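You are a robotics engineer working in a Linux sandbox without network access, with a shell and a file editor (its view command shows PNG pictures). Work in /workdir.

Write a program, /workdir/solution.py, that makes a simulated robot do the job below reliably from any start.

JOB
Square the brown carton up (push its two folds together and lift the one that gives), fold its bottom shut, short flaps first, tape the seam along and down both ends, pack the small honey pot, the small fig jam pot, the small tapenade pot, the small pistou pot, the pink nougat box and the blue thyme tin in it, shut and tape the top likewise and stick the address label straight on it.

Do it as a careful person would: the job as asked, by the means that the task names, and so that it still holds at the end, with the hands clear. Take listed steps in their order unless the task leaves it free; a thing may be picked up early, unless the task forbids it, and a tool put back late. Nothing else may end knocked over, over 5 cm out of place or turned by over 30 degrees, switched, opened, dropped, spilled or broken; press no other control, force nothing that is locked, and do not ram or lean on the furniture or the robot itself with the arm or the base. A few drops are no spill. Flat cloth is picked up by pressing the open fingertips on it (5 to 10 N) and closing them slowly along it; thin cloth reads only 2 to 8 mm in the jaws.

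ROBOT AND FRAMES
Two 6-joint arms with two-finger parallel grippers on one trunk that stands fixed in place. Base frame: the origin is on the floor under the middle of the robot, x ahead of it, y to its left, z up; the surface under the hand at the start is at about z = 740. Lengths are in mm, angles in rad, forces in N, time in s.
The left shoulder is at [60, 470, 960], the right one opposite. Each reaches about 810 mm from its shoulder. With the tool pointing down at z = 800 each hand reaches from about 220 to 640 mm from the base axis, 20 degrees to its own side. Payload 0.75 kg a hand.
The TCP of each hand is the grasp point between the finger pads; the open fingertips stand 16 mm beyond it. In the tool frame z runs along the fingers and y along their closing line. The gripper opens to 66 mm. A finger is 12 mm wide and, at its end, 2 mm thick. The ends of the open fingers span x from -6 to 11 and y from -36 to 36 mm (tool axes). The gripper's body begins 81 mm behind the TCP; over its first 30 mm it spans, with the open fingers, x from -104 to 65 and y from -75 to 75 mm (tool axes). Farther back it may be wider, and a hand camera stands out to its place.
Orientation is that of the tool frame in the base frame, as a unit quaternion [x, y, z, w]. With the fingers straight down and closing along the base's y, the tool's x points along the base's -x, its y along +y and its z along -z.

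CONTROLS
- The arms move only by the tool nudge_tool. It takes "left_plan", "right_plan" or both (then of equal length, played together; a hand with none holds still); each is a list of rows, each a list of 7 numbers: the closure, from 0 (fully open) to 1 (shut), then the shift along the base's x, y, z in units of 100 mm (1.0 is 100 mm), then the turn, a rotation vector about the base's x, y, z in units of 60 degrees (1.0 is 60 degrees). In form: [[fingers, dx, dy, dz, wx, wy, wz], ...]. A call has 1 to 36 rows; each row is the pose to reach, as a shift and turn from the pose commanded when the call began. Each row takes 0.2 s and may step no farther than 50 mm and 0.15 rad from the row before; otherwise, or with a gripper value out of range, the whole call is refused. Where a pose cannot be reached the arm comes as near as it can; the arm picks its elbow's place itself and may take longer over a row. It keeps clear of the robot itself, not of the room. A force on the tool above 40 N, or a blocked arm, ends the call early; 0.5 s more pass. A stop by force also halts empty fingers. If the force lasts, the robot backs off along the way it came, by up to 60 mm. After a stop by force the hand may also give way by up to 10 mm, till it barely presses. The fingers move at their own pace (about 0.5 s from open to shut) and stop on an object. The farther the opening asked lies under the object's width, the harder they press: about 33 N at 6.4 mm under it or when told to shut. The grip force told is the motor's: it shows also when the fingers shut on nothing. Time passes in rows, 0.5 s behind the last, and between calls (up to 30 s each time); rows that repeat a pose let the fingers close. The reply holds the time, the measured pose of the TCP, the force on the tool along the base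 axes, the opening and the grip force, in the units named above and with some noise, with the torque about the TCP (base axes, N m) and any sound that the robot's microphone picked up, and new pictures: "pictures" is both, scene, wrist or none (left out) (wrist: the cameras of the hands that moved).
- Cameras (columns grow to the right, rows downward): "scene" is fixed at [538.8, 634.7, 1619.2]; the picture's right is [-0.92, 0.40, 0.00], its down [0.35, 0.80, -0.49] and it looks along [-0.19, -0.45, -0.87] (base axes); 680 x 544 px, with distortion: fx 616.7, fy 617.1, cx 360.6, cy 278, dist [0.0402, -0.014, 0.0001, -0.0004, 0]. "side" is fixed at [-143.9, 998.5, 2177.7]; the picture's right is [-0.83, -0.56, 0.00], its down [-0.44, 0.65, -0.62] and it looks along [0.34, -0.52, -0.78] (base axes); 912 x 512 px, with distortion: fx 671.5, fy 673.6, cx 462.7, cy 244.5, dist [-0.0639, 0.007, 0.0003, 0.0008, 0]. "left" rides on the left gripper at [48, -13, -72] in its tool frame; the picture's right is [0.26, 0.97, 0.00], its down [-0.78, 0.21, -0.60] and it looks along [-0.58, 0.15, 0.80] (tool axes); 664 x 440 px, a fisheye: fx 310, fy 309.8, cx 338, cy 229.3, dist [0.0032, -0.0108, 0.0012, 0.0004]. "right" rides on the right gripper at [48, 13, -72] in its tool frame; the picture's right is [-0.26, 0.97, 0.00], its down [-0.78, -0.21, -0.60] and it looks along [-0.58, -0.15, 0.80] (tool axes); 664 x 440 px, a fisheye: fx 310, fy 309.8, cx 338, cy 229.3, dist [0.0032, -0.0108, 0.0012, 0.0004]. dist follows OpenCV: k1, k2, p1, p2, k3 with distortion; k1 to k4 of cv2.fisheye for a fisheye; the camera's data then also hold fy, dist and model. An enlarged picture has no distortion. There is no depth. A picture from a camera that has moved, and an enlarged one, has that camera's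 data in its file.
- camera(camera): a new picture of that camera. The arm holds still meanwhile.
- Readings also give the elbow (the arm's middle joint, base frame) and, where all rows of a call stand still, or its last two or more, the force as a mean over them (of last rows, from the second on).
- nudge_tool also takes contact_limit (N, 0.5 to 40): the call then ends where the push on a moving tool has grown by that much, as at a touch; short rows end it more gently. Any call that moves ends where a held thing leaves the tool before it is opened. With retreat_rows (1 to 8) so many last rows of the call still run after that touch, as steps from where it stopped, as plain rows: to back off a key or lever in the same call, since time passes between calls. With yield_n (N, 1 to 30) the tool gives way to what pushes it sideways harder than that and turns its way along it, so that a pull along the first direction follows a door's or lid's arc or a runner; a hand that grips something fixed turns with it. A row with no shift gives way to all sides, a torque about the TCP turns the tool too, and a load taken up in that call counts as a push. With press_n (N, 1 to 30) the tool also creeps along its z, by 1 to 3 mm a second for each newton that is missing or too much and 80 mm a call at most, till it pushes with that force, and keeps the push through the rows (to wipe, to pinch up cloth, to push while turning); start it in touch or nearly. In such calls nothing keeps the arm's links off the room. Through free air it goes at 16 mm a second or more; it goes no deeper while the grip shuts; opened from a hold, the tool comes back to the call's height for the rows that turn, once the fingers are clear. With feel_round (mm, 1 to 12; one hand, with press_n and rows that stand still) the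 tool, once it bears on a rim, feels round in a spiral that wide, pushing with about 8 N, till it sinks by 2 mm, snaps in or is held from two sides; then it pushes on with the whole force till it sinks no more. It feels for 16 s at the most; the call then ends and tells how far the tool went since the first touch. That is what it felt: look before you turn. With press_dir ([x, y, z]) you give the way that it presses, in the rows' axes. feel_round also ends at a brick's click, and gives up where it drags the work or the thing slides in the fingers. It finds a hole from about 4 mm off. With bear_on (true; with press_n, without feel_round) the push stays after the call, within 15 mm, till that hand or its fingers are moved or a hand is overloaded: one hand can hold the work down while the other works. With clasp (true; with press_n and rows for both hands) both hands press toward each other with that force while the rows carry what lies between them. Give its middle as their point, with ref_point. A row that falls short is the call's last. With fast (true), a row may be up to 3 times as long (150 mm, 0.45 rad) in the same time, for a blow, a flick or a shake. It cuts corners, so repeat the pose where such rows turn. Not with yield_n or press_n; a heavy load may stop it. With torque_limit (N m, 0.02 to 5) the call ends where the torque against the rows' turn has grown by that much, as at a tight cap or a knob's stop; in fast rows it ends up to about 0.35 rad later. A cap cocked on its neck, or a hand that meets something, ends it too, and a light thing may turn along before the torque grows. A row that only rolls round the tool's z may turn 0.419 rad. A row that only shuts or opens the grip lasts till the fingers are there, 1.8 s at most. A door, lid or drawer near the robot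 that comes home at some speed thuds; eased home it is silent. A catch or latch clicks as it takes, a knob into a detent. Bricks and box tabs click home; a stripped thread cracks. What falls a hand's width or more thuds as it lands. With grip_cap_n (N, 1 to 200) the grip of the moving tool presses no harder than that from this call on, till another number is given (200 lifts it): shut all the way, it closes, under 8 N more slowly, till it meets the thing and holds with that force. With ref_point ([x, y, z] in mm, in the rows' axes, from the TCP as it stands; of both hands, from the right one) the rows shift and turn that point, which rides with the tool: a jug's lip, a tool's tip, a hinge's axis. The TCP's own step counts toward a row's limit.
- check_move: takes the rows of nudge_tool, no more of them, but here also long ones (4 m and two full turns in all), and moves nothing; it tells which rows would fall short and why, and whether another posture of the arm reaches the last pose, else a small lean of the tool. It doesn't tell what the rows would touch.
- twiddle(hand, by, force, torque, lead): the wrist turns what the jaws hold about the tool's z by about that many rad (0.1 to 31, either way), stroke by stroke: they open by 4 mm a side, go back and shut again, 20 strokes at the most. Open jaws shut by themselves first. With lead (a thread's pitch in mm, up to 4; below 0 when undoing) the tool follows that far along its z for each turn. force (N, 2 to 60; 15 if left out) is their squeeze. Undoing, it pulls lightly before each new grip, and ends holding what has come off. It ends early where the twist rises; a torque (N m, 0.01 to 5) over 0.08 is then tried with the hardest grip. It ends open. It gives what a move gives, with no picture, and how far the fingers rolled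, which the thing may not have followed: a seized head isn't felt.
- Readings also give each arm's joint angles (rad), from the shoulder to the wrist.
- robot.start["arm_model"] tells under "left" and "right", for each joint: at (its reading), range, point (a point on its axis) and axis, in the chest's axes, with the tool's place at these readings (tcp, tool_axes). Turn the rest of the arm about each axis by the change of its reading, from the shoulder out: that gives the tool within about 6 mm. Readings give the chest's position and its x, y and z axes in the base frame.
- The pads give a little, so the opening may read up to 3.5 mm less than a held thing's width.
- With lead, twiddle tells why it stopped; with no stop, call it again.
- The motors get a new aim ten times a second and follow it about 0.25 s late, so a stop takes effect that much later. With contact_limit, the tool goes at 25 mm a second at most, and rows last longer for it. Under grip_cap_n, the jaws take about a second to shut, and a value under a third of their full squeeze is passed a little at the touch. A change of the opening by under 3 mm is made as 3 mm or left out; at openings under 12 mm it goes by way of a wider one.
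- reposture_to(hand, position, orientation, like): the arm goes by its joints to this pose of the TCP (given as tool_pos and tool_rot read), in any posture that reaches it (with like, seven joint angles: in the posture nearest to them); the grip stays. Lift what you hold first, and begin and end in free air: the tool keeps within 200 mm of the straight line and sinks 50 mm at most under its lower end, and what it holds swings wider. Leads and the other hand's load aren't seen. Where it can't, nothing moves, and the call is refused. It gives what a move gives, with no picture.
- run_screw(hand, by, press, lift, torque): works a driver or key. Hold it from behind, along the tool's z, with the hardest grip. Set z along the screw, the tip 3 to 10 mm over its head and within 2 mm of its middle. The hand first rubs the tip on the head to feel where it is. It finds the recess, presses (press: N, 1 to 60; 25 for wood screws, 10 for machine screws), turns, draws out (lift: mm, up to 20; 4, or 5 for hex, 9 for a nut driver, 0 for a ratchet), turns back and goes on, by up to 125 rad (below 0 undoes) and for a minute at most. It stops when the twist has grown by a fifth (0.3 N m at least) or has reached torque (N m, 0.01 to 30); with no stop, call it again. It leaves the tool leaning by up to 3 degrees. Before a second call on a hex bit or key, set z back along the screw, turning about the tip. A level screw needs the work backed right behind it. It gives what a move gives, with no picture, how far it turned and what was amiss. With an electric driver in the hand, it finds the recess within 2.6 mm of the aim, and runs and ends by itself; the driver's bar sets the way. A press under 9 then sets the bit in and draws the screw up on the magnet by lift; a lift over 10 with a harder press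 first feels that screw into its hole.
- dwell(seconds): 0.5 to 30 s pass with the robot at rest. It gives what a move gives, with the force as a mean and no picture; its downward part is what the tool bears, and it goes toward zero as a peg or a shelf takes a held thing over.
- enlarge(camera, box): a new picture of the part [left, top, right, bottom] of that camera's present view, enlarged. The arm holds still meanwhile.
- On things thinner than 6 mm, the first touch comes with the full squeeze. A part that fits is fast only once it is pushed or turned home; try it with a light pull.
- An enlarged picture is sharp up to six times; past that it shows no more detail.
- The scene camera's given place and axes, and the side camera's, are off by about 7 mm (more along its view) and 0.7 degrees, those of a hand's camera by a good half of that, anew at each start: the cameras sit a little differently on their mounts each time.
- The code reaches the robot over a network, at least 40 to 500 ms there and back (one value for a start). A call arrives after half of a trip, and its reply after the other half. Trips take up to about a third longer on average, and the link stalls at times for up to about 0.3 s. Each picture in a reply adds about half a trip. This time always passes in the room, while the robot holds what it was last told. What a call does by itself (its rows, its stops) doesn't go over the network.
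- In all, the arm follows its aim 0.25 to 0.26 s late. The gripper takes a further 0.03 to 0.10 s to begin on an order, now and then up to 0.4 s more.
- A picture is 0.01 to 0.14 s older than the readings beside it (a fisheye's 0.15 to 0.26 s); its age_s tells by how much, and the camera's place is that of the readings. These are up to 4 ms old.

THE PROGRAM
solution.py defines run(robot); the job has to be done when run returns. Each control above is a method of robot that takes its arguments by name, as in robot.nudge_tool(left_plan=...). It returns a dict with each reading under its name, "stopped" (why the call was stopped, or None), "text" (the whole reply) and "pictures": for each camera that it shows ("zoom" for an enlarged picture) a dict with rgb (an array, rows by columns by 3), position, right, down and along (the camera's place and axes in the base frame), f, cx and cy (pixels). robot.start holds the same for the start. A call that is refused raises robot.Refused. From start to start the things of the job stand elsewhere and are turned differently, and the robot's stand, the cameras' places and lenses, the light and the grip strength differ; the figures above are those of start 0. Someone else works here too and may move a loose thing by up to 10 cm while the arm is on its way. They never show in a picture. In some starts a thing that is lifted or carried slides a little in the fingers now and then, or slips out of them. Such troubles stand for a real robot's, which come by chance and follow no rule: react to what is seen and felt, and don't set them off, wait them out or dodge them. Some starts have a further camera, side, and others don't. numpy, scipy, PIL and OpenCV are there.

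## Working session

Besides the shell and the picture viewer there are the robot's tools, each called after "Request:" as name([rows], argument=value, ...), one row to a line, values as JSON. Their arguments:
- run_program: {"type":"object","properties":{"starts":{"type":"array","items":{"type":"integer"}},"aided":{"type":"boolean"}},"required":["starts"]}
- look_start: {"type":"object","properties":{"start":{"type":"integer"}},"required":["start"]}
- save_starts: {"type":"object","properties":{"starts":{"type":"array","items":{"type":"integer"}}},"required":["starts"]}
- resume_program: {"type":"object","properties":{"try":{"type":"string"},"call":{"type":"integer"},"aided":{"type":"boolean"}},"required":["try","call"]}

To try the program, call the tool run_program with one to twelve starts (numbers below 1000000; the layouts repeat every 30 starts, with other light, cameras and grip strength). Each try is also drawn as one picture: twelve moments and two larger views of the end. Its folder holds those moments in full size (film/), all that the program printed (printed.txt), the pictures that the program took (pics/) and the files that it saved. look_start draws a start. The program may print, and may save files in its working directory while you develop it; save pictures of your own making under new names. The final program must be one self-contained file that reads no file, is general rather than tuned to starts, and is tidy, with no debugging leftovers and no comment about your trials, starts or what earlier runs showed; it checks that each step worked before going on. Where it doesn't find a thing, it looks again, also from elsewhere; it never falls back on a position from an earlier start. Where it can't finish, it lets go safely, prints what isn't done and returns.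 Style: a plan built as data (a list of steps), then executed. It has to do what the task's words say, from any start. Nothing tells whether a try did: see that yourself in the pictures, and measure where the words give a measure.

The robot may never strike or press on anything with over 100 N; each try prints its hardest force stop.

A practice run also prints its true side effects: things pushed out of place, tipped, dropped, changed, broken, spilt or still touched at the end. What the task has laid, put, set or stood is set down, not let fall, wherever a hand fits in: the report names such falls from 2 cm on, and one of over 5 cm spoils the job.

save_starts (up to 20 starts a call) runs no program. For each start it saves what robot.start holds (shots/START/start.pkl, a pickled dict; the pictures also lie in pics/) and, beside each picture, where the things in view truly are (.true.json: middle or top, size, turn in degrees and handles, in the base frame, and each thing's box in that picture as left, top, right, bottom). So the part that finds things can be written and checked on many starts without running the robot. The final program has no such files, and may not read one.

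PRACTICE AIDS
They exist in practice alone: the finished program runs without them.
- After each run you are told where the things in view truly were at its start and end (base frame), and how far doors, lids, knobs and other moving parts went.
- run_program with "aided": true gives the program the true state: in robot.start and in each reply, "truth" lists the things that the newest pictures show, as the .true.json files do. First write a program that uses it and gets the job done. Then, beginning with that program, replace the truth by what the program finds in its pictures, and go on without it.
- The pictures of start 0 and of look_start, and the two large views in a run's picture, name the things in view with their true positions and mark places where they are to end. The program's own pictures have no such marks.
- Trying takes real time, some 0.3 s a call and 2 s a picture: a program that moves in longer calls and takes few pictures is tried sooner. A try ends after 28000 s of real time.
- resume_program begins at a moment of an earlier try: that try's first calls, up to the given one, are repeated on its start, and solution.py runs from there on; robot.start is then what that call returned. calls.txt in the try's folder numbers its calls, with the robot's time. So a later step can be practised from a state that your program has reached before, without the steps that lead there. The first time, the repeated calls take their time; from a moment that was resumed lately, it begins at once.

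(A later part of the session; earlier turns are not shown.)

```bash
cd /workdir; ls; ls lib exp; wc -l lib/*.py
```

```text
cal1.py
cal2.py
dev.py
dry.py
dry2.py
dry3.py
exp
fr1.py
fr2.py
fr3.py
k.py
lay.py
lib
mk.sh
mk2.sh
mk3.sh
mont.py
mv.py
off.py
old
pics
pr.sh
runs
shots
solution.py
src
start0
t1.py
t10.py
t11.py
t12.py
t13.py
t14.py
t15.py
t16.py
t2.py
t3.py
t4.py
t5.py
t6.py
t7.py
t8.py
t9.py
tr.py
v
vv.py
exp:
e1.py
e10.py
e11.py
e12.py
e13.py
e14.py
e15.py
e16.py
e17.py
e18.py
e19.py
e2.py
e20.py
e21.py
e22.py
e23.py
e24.py
e25.py
e26.py
e27.py
e28.py
e29.py
e3.py
e30.py
e31.py
e32.py
e33.py
e34.py
e4.py
e5.py
e6.py
e7.py
e8.py
e9.py
h.py
h2.py
h3.py
t.py

lib:
a_geo.py
b_arm.py
c_rig.py
d_things.py
e_sight.py
f_eyes.py
g_job.py
h_plan.py
z_dev.py
   92 lib/a_geo.py
  189 lib/b_arm.py
  137 lib/c_rig.py
   90 lib/d_things.py
  163 lib/e_sight.py
  127 lib/f_eyes.py
  412 lib/g_job.py
   40 lib/h_plan.py
  124 lib/z_dev.py
 1374 total
```

```bash
cd /workdir; cat lib/a_geo.py lib/b_arm.py lib/c_rig.py
```

```text
import copy
from itertools import product

import cv2
import numpy as np
from scipy.optimize import least_squares
from scipy.sparse.csgraph import dijkstra
from scipy.spatial.transform import Rotation

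# ---------------------------------------------------------------- geometry (mm, degrees)

X, Y, Z = np.eye(3)
EYE3 = np.eye(3)
HANDS = ('left', 'right')
SIDE = {'left': 1, 'right': -1}
OTHER = {'left': 'right', 'right': 'left'}
TABLE = 740.0


class Trouble(Exception):
    """A step did not work."""


def vec(*a):
    return np.array(a, float)


def norm(v):
    return np.linalg.norm(v, axis=-1)


def unit(v):
    return np.asarray(v, float) / norm(v)[..., None]


def sin(deg):
    return np.sin(np.radians(deg))


def cos(deg):
    return np.cos(np.radians(deg))


def wrap(deg, period=360):
    return (deg + period / 2) % period - period / 2


def heading(v):
    return np.degrees(np.arctan2(v[1], v[0]))


def expm(w):
    return Rotation.from_rotvec(w).as_matrix()


def logm(R):
    return Rotation.from_matrix(R).as_rotvec()


def rot(axis, deg):
    return expm(unit(axis) * np.radians(deg))


def aim(z, x):
    """Tool axes with the fingers along z and the hand camera's side toward x."""
    z = unit(z)
    x = unit(x - z * np.dot(z, x))
    return np.column_stack([x, np.cross(z, x), z])


def tip_at(p, R, grip=None, tip=(3.5, 0, 16), force=(0, 0, 0)):
    """The waypoint that puts a point of the tool (the fingertips' middle) at p, where it pushes with a force."""
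    return p - R @ tip, R, grip, np.r_[force, np.cross(R @ tip, force) / 1000]


def box(lo, hi, origin=np.zeros(3), R=EYE3):
    """A box as (middle, axes, half sizes), from two corners in the frame (origin, R)."""
    lo, hi = vec(*lo), vec(*hi)
    return origin + R @ (lo + hi) / 2, R, abs(hi - lo) / 2


def box_distance(points, b):
    d = np.abs((points - b[0]) @ b[1]) - b[2]
    return norm(np.maximum(d, 0)) + np.minimum(d.max(-1), 0)


def box_skin(b, step=26):
    """Points all over a box's faces."""
    axes = [np.linspace(-1, 1, int(np.ceil(2 * h / step)) + 1) for h in b[2]]
    g = np.stack(np.meshgrid(*axes), -1).reshape(-1, 3)
    return b[0] + (g[abs(g).max(1) == 1] * b[2]) @ b[1].T


# ---------------------------------------------------------------- the arm (joints in rad)

LIMITS = np.array([[-3.054, 3.054], [-1.815, 1.2217], [0.035, 3.106], [-3.054, 3.054], [-1.8326, 2.199], [-3.054, 3.054]])
UPPER, FORE, HAND = vec(59.55, 0, 300), 300.0, 199.7
# The soft joints: sag per N m of the arm's own weight and of a load, and the width of their friction band.
SAG = np.radians([0, .179, .177, .63, .43, 1])
GIVE = np.radians([.47, .216, .252, .73, 1.55, 5.5])
NO_PUSH = np.zeros(6)
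BAND, BAND_PER_NM = np.radians([.27, .158, .325, .138, .08, .28]), np.radians([0, .083, .027, 0, 0, 0])


def hinge(axis, a):
    c, s, R = np.cos(a), np.sin(a), np.zeros(np.shape(a) + (3, 3))
    i, j = (axis + 1) % 3, (axis + 2) % 3
    R[..., axis, axis], R[..., i, i], R[..., j, j], R[..., j, i], R[..., i, j] = 1, c, c, s, -s
    return R


def hand_boxes(side, gap):
    """The gripper in its tool frame."""
    parts = {'rail': box((-17, -76, -73), (19, 76, -102)), 'slide': box((-36, -76, -90), (30, 76, -102)),
             'eye': box((40, -13 * side - 12, -72), (64, -13 * side + 12, -94)), 'wrist': box((-32, -40, -102), (38, 40, -225)),
             'bulge': box((-112, -25, -95), (-78, 25, -139)), 'stem': box((-78, -20, -112), (-32, 20, -139))}
    for s in (-1, 1):
        for k, (z0, z1, x0, x1, y1) in enumerate(((16, 6, -4, 10, 4), (6, -10, -9, 14, 10), (-10, -30, -16, 19, 17), (-30, -73, -26, 27, 25))):
            parts[f'finger{s}{k}'] = box((x0, s * (gap / 2 + 1.3 * k), z0), (x1, s * (gap / 2 + y1), z1))
    return parts


class Arm:
    """One arm's kinematics, and how its true pose differs from the pose that it reads."""

    def __init__(self, name):
        self.name, self.side = name, SIDE[name]
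        self.shoulder = vec(60, 470 * self.side, 960)
        self.signs = vec(-self.side, 1, 1, -self.side, 1, -self.side)
        self.errors = np.zeros(18)  # joint zeros (deg), base shift, base tilt (deg), camera shift, camera turn (deg)
        self.sense, self.trim = np.zeros(6), np.zeros(6)
        self.grip, self.load, self.cargo, self.push = 0.0, None, np.zeros((0, 3)), NO_PUSH
        self.q = self.command = self.goal = self.gap = None

    def links(self, q):
        """The axes of the six links, the elbow and the wrist; q may hold many postures."""
        R, frames = EYE3, []
        for k, axis in enumerate((2, 1, 1, 2, 1, 2)):
            R = R @ hinge(axis, q[..., k] * self.signs[k])
            frames.append(R)
        elbow = self.shoulder + frames[1] @ UPPER
        return frames, elbow, elbow + FORE * frames[2][..., 2]

    def read_pose(self, q):
        frames, _, wrist = self.links(q)
        return wrist + HAND * frames[5][..., 2], frames[5]

    def read_joints(self, p, R, near=None):
        """Both wrist postures for a pose as read, or the one nearer to the given joints."""
        w = p - HAND * R[:, 2] - self.shoulder
        upper, bend = norm(UPPER), np.arctan2(UPPER[0], UPPER[2])
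        c = (w @ w - upper ** 2 - FORE ** 2) / (2 * upper * FORE)
        if abs(c) > 1:
            raise Trouble(f'the {self.name} hand cannot reach {np.round(p)}')
        turn, e = np.arctan2(w[1], w[0]), np.arccos(c)
        lift = np.arctan2(np.hypot(w[0], w[1]), w[2]) - np.arctan2(FORE * np.sin(e), upper + FORE * np.cos(e)) - bend
        M = (hinge(2, turn) @ hinge(1, lift + e + bend)).T @ R
        both = [vec(turn, lift, e + bend, np.arctan2(s * M[1, 2], s * M[0, 2]), s * np.arccos(np.clip(M[2, 2], -1, 1)),
                    np.arctan2(s * M[2, 1], -s * M[2, 0])) * self.signs for s in (1, -1)]
        return both if near is None else min(both, key=lambda q: abs(q - near)[3:].sum())

    def pose(self, q=None, errors=None):
        """The true pose of the TCP."""
        e = self.errors if errors is None else errors
        p, R = self.read_pose((self.q if q is None else q) + np.radians(e[:6]))
        tilt = expm(np.radians(e[9:12]))
        return self.shoulder + (p - self.shoulder) @ tilt.T + e[6:9], tilt @ R

    def joints(self, p, R, near=None):
        """The joint readings at which the TCP truly has this pose."""
        e, tilt = self.errors, expm(np.radians(self.errors[9:12]))
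        return self.read_joints(self.shoulder + (p - e[6:9] - self.shoulder) @ tilt, tilt.T @ R, near) - np.radians(e[:6])

    def tip(self, point=(0, 0, 16)):
        p, R = self.pose()
        return p + R @ vec(*point)

    def lead(self, q, push=NO_PUSH):
        """The joint aim that brings the soft joints to rest at q while the TCP exerts a force and a torque (N, N m)."""
        F, elbow, wrist = self.links(q)
        origins = np.array([self.shoulder, self.shoulder, elbow, wrist, wrist, wrist])
        axes = np.array([f[:, k] for f, k in zip(F, (2, 1, 1, 2, 1, 2))]) * self.signs[:, None]

        def torque(kg, point, link=5):
            return np.cross(point - origins, axes)[:, 2] * 9.81e-3 * kg * (np.arange(6) <= link)

        own = (torque(.79, self.shoulder + F[1] @ vec(20, 0, 206), 1) + torque(.32, elbow + 105 * F[2][:, 2], 2)
               + torque(.41, elbow + 250 * F[2][:, 2], 3) + torque(.115, wrist + 46 * F[4][:, 2], 4)
               + torque(.55, wrist + F[5] @ vec(-12, 0, 112)))
        load = torque(self.load[0], wrist + F[5] @ (self.load[1] + HAND * Z)) if self.load else 0
        load = load - np.cross(axes, wrist + HAND * F[5][:, 2] - origins) @ push[:3] / 1000 - axes @ push[3:]
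        return q - SAG * own - GIVE * load + (BAND + BAND_PER_NM * abs(own + load)) * self.sense - self.trim

    def boxes(self, q=None):
        """The arm as an obstacle."""
        q = self.q if q is None else q
        p, R = self.pose(q)
        F, elbow, _ = self.links(q)
        parts = [(p + R @ c, R, half) for c, _, half in hand_boxes(self.side, 66 * (1 - self.grip)).values()]
        if len(self.cargo):
            parts.append(box(self.cargo.min(0), self.cargo.max(0), p, R))
        return parts + [box((-30, -42, -30), (30, 42, 325), elbow, F[2]), box((-30, -50, 0), (85, 50, 330), self.shoulder, F[1])]

    def skin(self, q, gap=None):
        """Points all over the hand, its cargo and the forearm, for each posture of q."""
        gap = 66 * (1 - self.grip) if gap is None else gap
        hand = np.vstack([box_skin(b) for b in hand_boxes(self.side, gap).values()] + [self.cargo])
        p, R = self.pose(q)
        F, elbow, _ = self.links(q)
        fore = box_skin(box((-28, -40, 0), (28, 40, 320)), 45)
        return np.concatenate([p[:, None] + hand @ R.transpose(0, 2, 1), elbow[:, None] + fore @ F[3].transpose(0, 2, 1)], 1)

    def room(self, q, boxes, gap=None):
        """The clearance of each posture of q (rows) from each box (columns)."""
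        points = self.skin(q, gap)
        middle = points.mean(1)
        reach = norm(points - middle[:, None]).max(1)
        out = np.array([box_distance(middle, b) - reach for b in boxes]).T
        for k, b in enumerate(boxes):
            near = out[:, k] < 40
            if near.any():
                out[near, k] = box_distance(points[near], b).min(1)
        return out

    def follow(self, poses, q):
        out = []
        for w in poses:
            q = self.joints(w[0], w[1], q)
            out.append(q)
        return np.array(out)

    def posture_for(self, poses):
        """Joints for the first pose from which the others follow well inside the joints' ranges."""
        def margin(q):
            Q = self.follow(poses, q)
            ends = np.minimum(Q - LIMITS[:, 0], LIMITS[:, 1] - Q)[:, 3:].min()
            jump = abs(np.diff(Q, axis=0, prepend=Q[:1])).max()
            return min(ends, abs(Q[:, 4]).min(), 2.2 - jump, .35) - .02 * abs(q - self.q).max()
        return max(self.joints(*poses[0][:2]), key=margin)

    def route(self, goal, boxes, margin=22):
        """Postures that lead to the goal on straight joint moves, clear of the boxes."""
        ends = np.array([self.q, goal])
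        own = np.minimum(margin, self.room(ends, boxes) - 2)

        def free(a, b, first, last):
            t = np.linspace(0, 1, int(abs((b - a) * [3, 3, 3, 1.5, 1.5, 1]).max() / .12) + 3)[:, None]
            Q = a + (b - a) * t
            need = np.full((len(Q), len(boxes)), float(margin))
            p = self.pose(Q)[0]
            for k, used in ((0, first), (1, last)):
                if used:
                    need = np.minimum(need, own[k] + .12 * norm(p - p[-k])[:, None])
            return (self.room(Q, boxes) >= need).all()

        if free(*ends, True, True):
            return [goal]
        rng = np.random.default_rng(0)
        for count in (120, 400):
            t = np.clip(rng.uniform(-.3, 1.3, (count, 1)), 0, 1)
            spread = rng.uniform(.1, 1, (count, 1)) * [.45, .45, .45, .7, .7, .7]
            nodes = ends[0] + (ends[1] - ends[0]) * t + (rng.normal(size=(count, 6)) - [0, .7, 0, 0, 0, 0]) * spread
            nodes = np.clip(nodes, LIMITS[:, 0] + .1, LIMITS[:, 1] - .1)
            nodes = np.vstack([ends, nodes[self.room(nodes, boxes).min(1) > margin + 3]])
            cost, checked = norm((nodes[:, None] - nodes) * [2, 2, 2, 1, 1, 1]) ** 1.2 + .5, set()
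            for _ in range(count):
                length, before = dijkstra(cost, indices=0, return_predecessors=True)
                if np.isinf(length[1]):
                    break
                path = [1]
                while path[0]:
                    path.insert(0, before[path[0]])
                for i, j in zip(path, path[1:]):
                    if (i, j) not in checked and not free(nodes[i], nodes[j], i == 0, j == 1):
                        cost[i, j] = cost[j, i] = np.inf
                        break
                    checked.add((i, j))
                else:
                    return list(nodes[path[1:]])
        raise Trouble(f'no free way for the {self.name} arm')


# ---------------------------------------------------------------- moving both arms

class Rig:
    """Moves the arms by their true poses. A waypoint is (position, axes[, closure[, push]]); None keeps a part as it is."""

    def __init__(self, robot):
        self.robot, self.last, self.heard = robot, {}, ''
        self.arms = {h: Arm(h) for h in HANDS}
        self.things = {'table': [box((150, -1000, 600), (1100, 1000, TABLE))],
                       'stand': [box((-200, -620, 700), (165, 620, 833)), box((-290, -60, 833), (-180, 60, 1700))],
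                       'card': [box((650, -400, TABLE), (900, 200, 1050))]}
        self.note(robot.start)
        self.forget_goals(HANDS)

    def note(self, reply):
        self.last.update(reply)
        for h, arm in self.arms.items():
            R = Rotation.from_quat(self.last[h + '_tool_rot']).as_matrix()
            arm.q = arm.read_joints(vec(*self.last[h + '_tool_pos']), R, np.delete(self.last[h + '_joint angles'], 2))
            arm.gap = self.last[h + '_finger_gap']

    def call(self, name, **args):
        try:
            reply = getattr(self.robot, name)(**args)
        except self.robot.Refused as why:
            self.forget_goals(HANDS)
            raise Trouble(f'{name} was refused: {why}')
        self.note(reply)
        self.heard += ' '.join(line for line in reply['text'].splitlines() if line.startswith('heard'))
        return reply

    def forget_goals(self, hands):
        for h in hands:
            arm = self.arms[h]
            arm.command, arm.goal, arm.push = arm.read_pose(arm.q), arm.pose(), NO_PUSH

    def obstacles(self, hand=None, but=()):
        boxes = [b for name, boxes in self.things.items() if name not in but for b in boxes]
        return boxes + (self.arms[OTHER[hand]].boxes() if hand else [])

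    def ease(self, hand, poses, but=()):
        """How well a hand can follow these poses: 0 at best, less the nearer it gets to things or to its joints' ends."""
        arm = self.arms[hand]
        try:
            Q = arm.follow(poses, arm.posture_for(poses))
        except Trouble:
            return -99
        room = arm.room(Q, self.obstacles(but=('table', *but)), 66 * (1 - poses[0][2])).min()
        margins = vec(np.minimum(Q - LIMITS[:, 0], LIMITS[:, 1] - Q).min(), abs(Q[:, 4]).min(), Q[:, 2].min() - .45,
                      1.7 - abs(np.diff(Q, axis=0, prepend=Q[:1])).max(), room / 40)
        return -(np.maximum(0, .4 - margins) ** 2).sum()

    def travel(self, hand, *poses, wrist=None):
        """Go round everything to the first pose, in a posture that suits the others too."""
        arm = self.arms[hand]
        if len(poses[0]) > 2 and poses[0][2] not in (None, arm.grip):
            self.go(**{hand: (None, None, poses[0][2])})
        arm.sense[:], arm.trim[:] = 0, 0
        goal = arm.posture_for(poses) if wrist is None else arm.joints(*poses[0][:2])[wrist]
        way = arm.route(goal, self.obstacles(hand))
        while way:
            p = arm.pose(np.linspace(arm.q, way[0], 15))[0]
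            if norm(p - np.linspace(p[0], p[-1], 15)).max() > 130 or p[:, 2].min() < min(p[0, 2], p[-1, 2]) - 30:
                way.insert(0, (arm.q + way[0]) / 2)
                continue
            q = arm.lead(way.pop(0))
            arm.command = p, R = arm.read_pose(q)
            reply = self.call('reposture_to', hand=hand, position=p.tolist(),
                              orientation=Rotation.from_matrix(R).as_quat().tolist(), like=np.insert(q, 2, 0).tolist())
            if reply['stopped']:
                self.forget_goals([hand])
                raise Trouble(f'the {hand} arm was stopped: {reply["stopped"]}')
        arm.goal, arm.push = poses[0][:2], NO_PUSH

    def rows(self, ways, step, turn, start='goal'):
        """Cut the hands' waypoints into rows that are played together."""
        now = {h: (*getattr(self.arms[h], start), self.arms[h].grip, self.arms[h].push) for h in ways}
        rows = {h: [] for h in ways}
        for k in range(max(map(len, ways.values()))):
            to, turns, n = {}, {}, 1
            for h, way in ways.items():
                w = (*way[min(k, len(way) - 1)], None, None)
                to[h] = tuple(old if new is None else new for old, new in zip(now[h], w))
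                turns[h] = logm(to[h][1] @ now[h][1].T)
                n = max(n, norm(to[h][0] - now[h][0]) / step, np.degrees(norm(turns[h])) / turn, norm(to[h][3] - now[h][3]) / 3)
            for h in ways:
                (p, R, _, push), n = now[h], np.ceil(n)
                rows[h] += [(p + (to[h][0] - p) * t, expm(turns[h] * t) @ R, to[h][2], push + (to[h][3] - push) * t)
                            for t in np.arange(1, n + 1) / n]
            now = to
        return rows

    def go(self, step=25, turn=6, hold=0, limits=None, **ways):
        """Move through waypoints on straight lines."""
        rows = self.rows({h: w if isinstance(w, list) else [w] for h, w in ways.items()}, step, turn)
        commands = {}
        for h in ways:
            arm, commands[h] = self.arms[h], []
            rows[h] += rows[h][-1:] * hold
            q = arm.joints(*arm.goal, arm.q)
            for p, R, grip, push in rows[h]:
                q, old = arm.joints(p, R, q), q
                arm.sense = np.clip(arm.sense + (q - old) / np.radians(.04), -1, 1)
                commands[h].append((*arm.read_pose(arm.lead(q, push)), grip))
        self.watch(rows)
        commands = self.rows(commands, 48, 8.3, 'command')
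        for first in range(0, len(commands[h]), 36):
            plans = {}
            for h in ways:
                arm, part = self.arms[h], commands[h][first:first + 36]
                plans[h + '_plan'] = [[float(grip), *((p - arm.command[0]) / 100).tolist(),
                                       *(logm(R @ arm.command[1].T) / np.radians(60)).tolist()] for p, R, grip, _ in part]
                arm.command, arm.grip, arm.goal, arm.push = part[-1][:2], part[-1][2], rows[h][-1][:2], rows[h][-1][3]
            reply = self.call('nudge_tool', **plans, **(limits or {}))
            if reply['stopped']:
                self.forget_goals(ways)
                raise Trouble(f'a move was stopped: {reply["stopped"]}')

    def watch(self, rows):
        pass

    def shift(self, hand, by, grip=None, **options):
        self.go(**{hand: (self.arms[hand].goal[0] + by, None, grip, NO_PUSH)}, **options)

    def lag(self, hand, point=(0, 0, 0)):
        """Where a point of the tool is, from where it was sent: a hand that meets something stays behind."""
        (p, R), (goal, axes) = self.arms[hand].pose(), self.arms[hand].goal
        return p - goal + (R - axes) @ point

    def settle(self, *hands):
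        """Take out what the hands are off their goals in free air."""
        for h in hands:
            arm = self.arms[h]
            arm.trim += .8 * (arm.q - arm.joints(*arm.goal, arm.q))
        self.go(**{h: (None, None) for h in hands})
```

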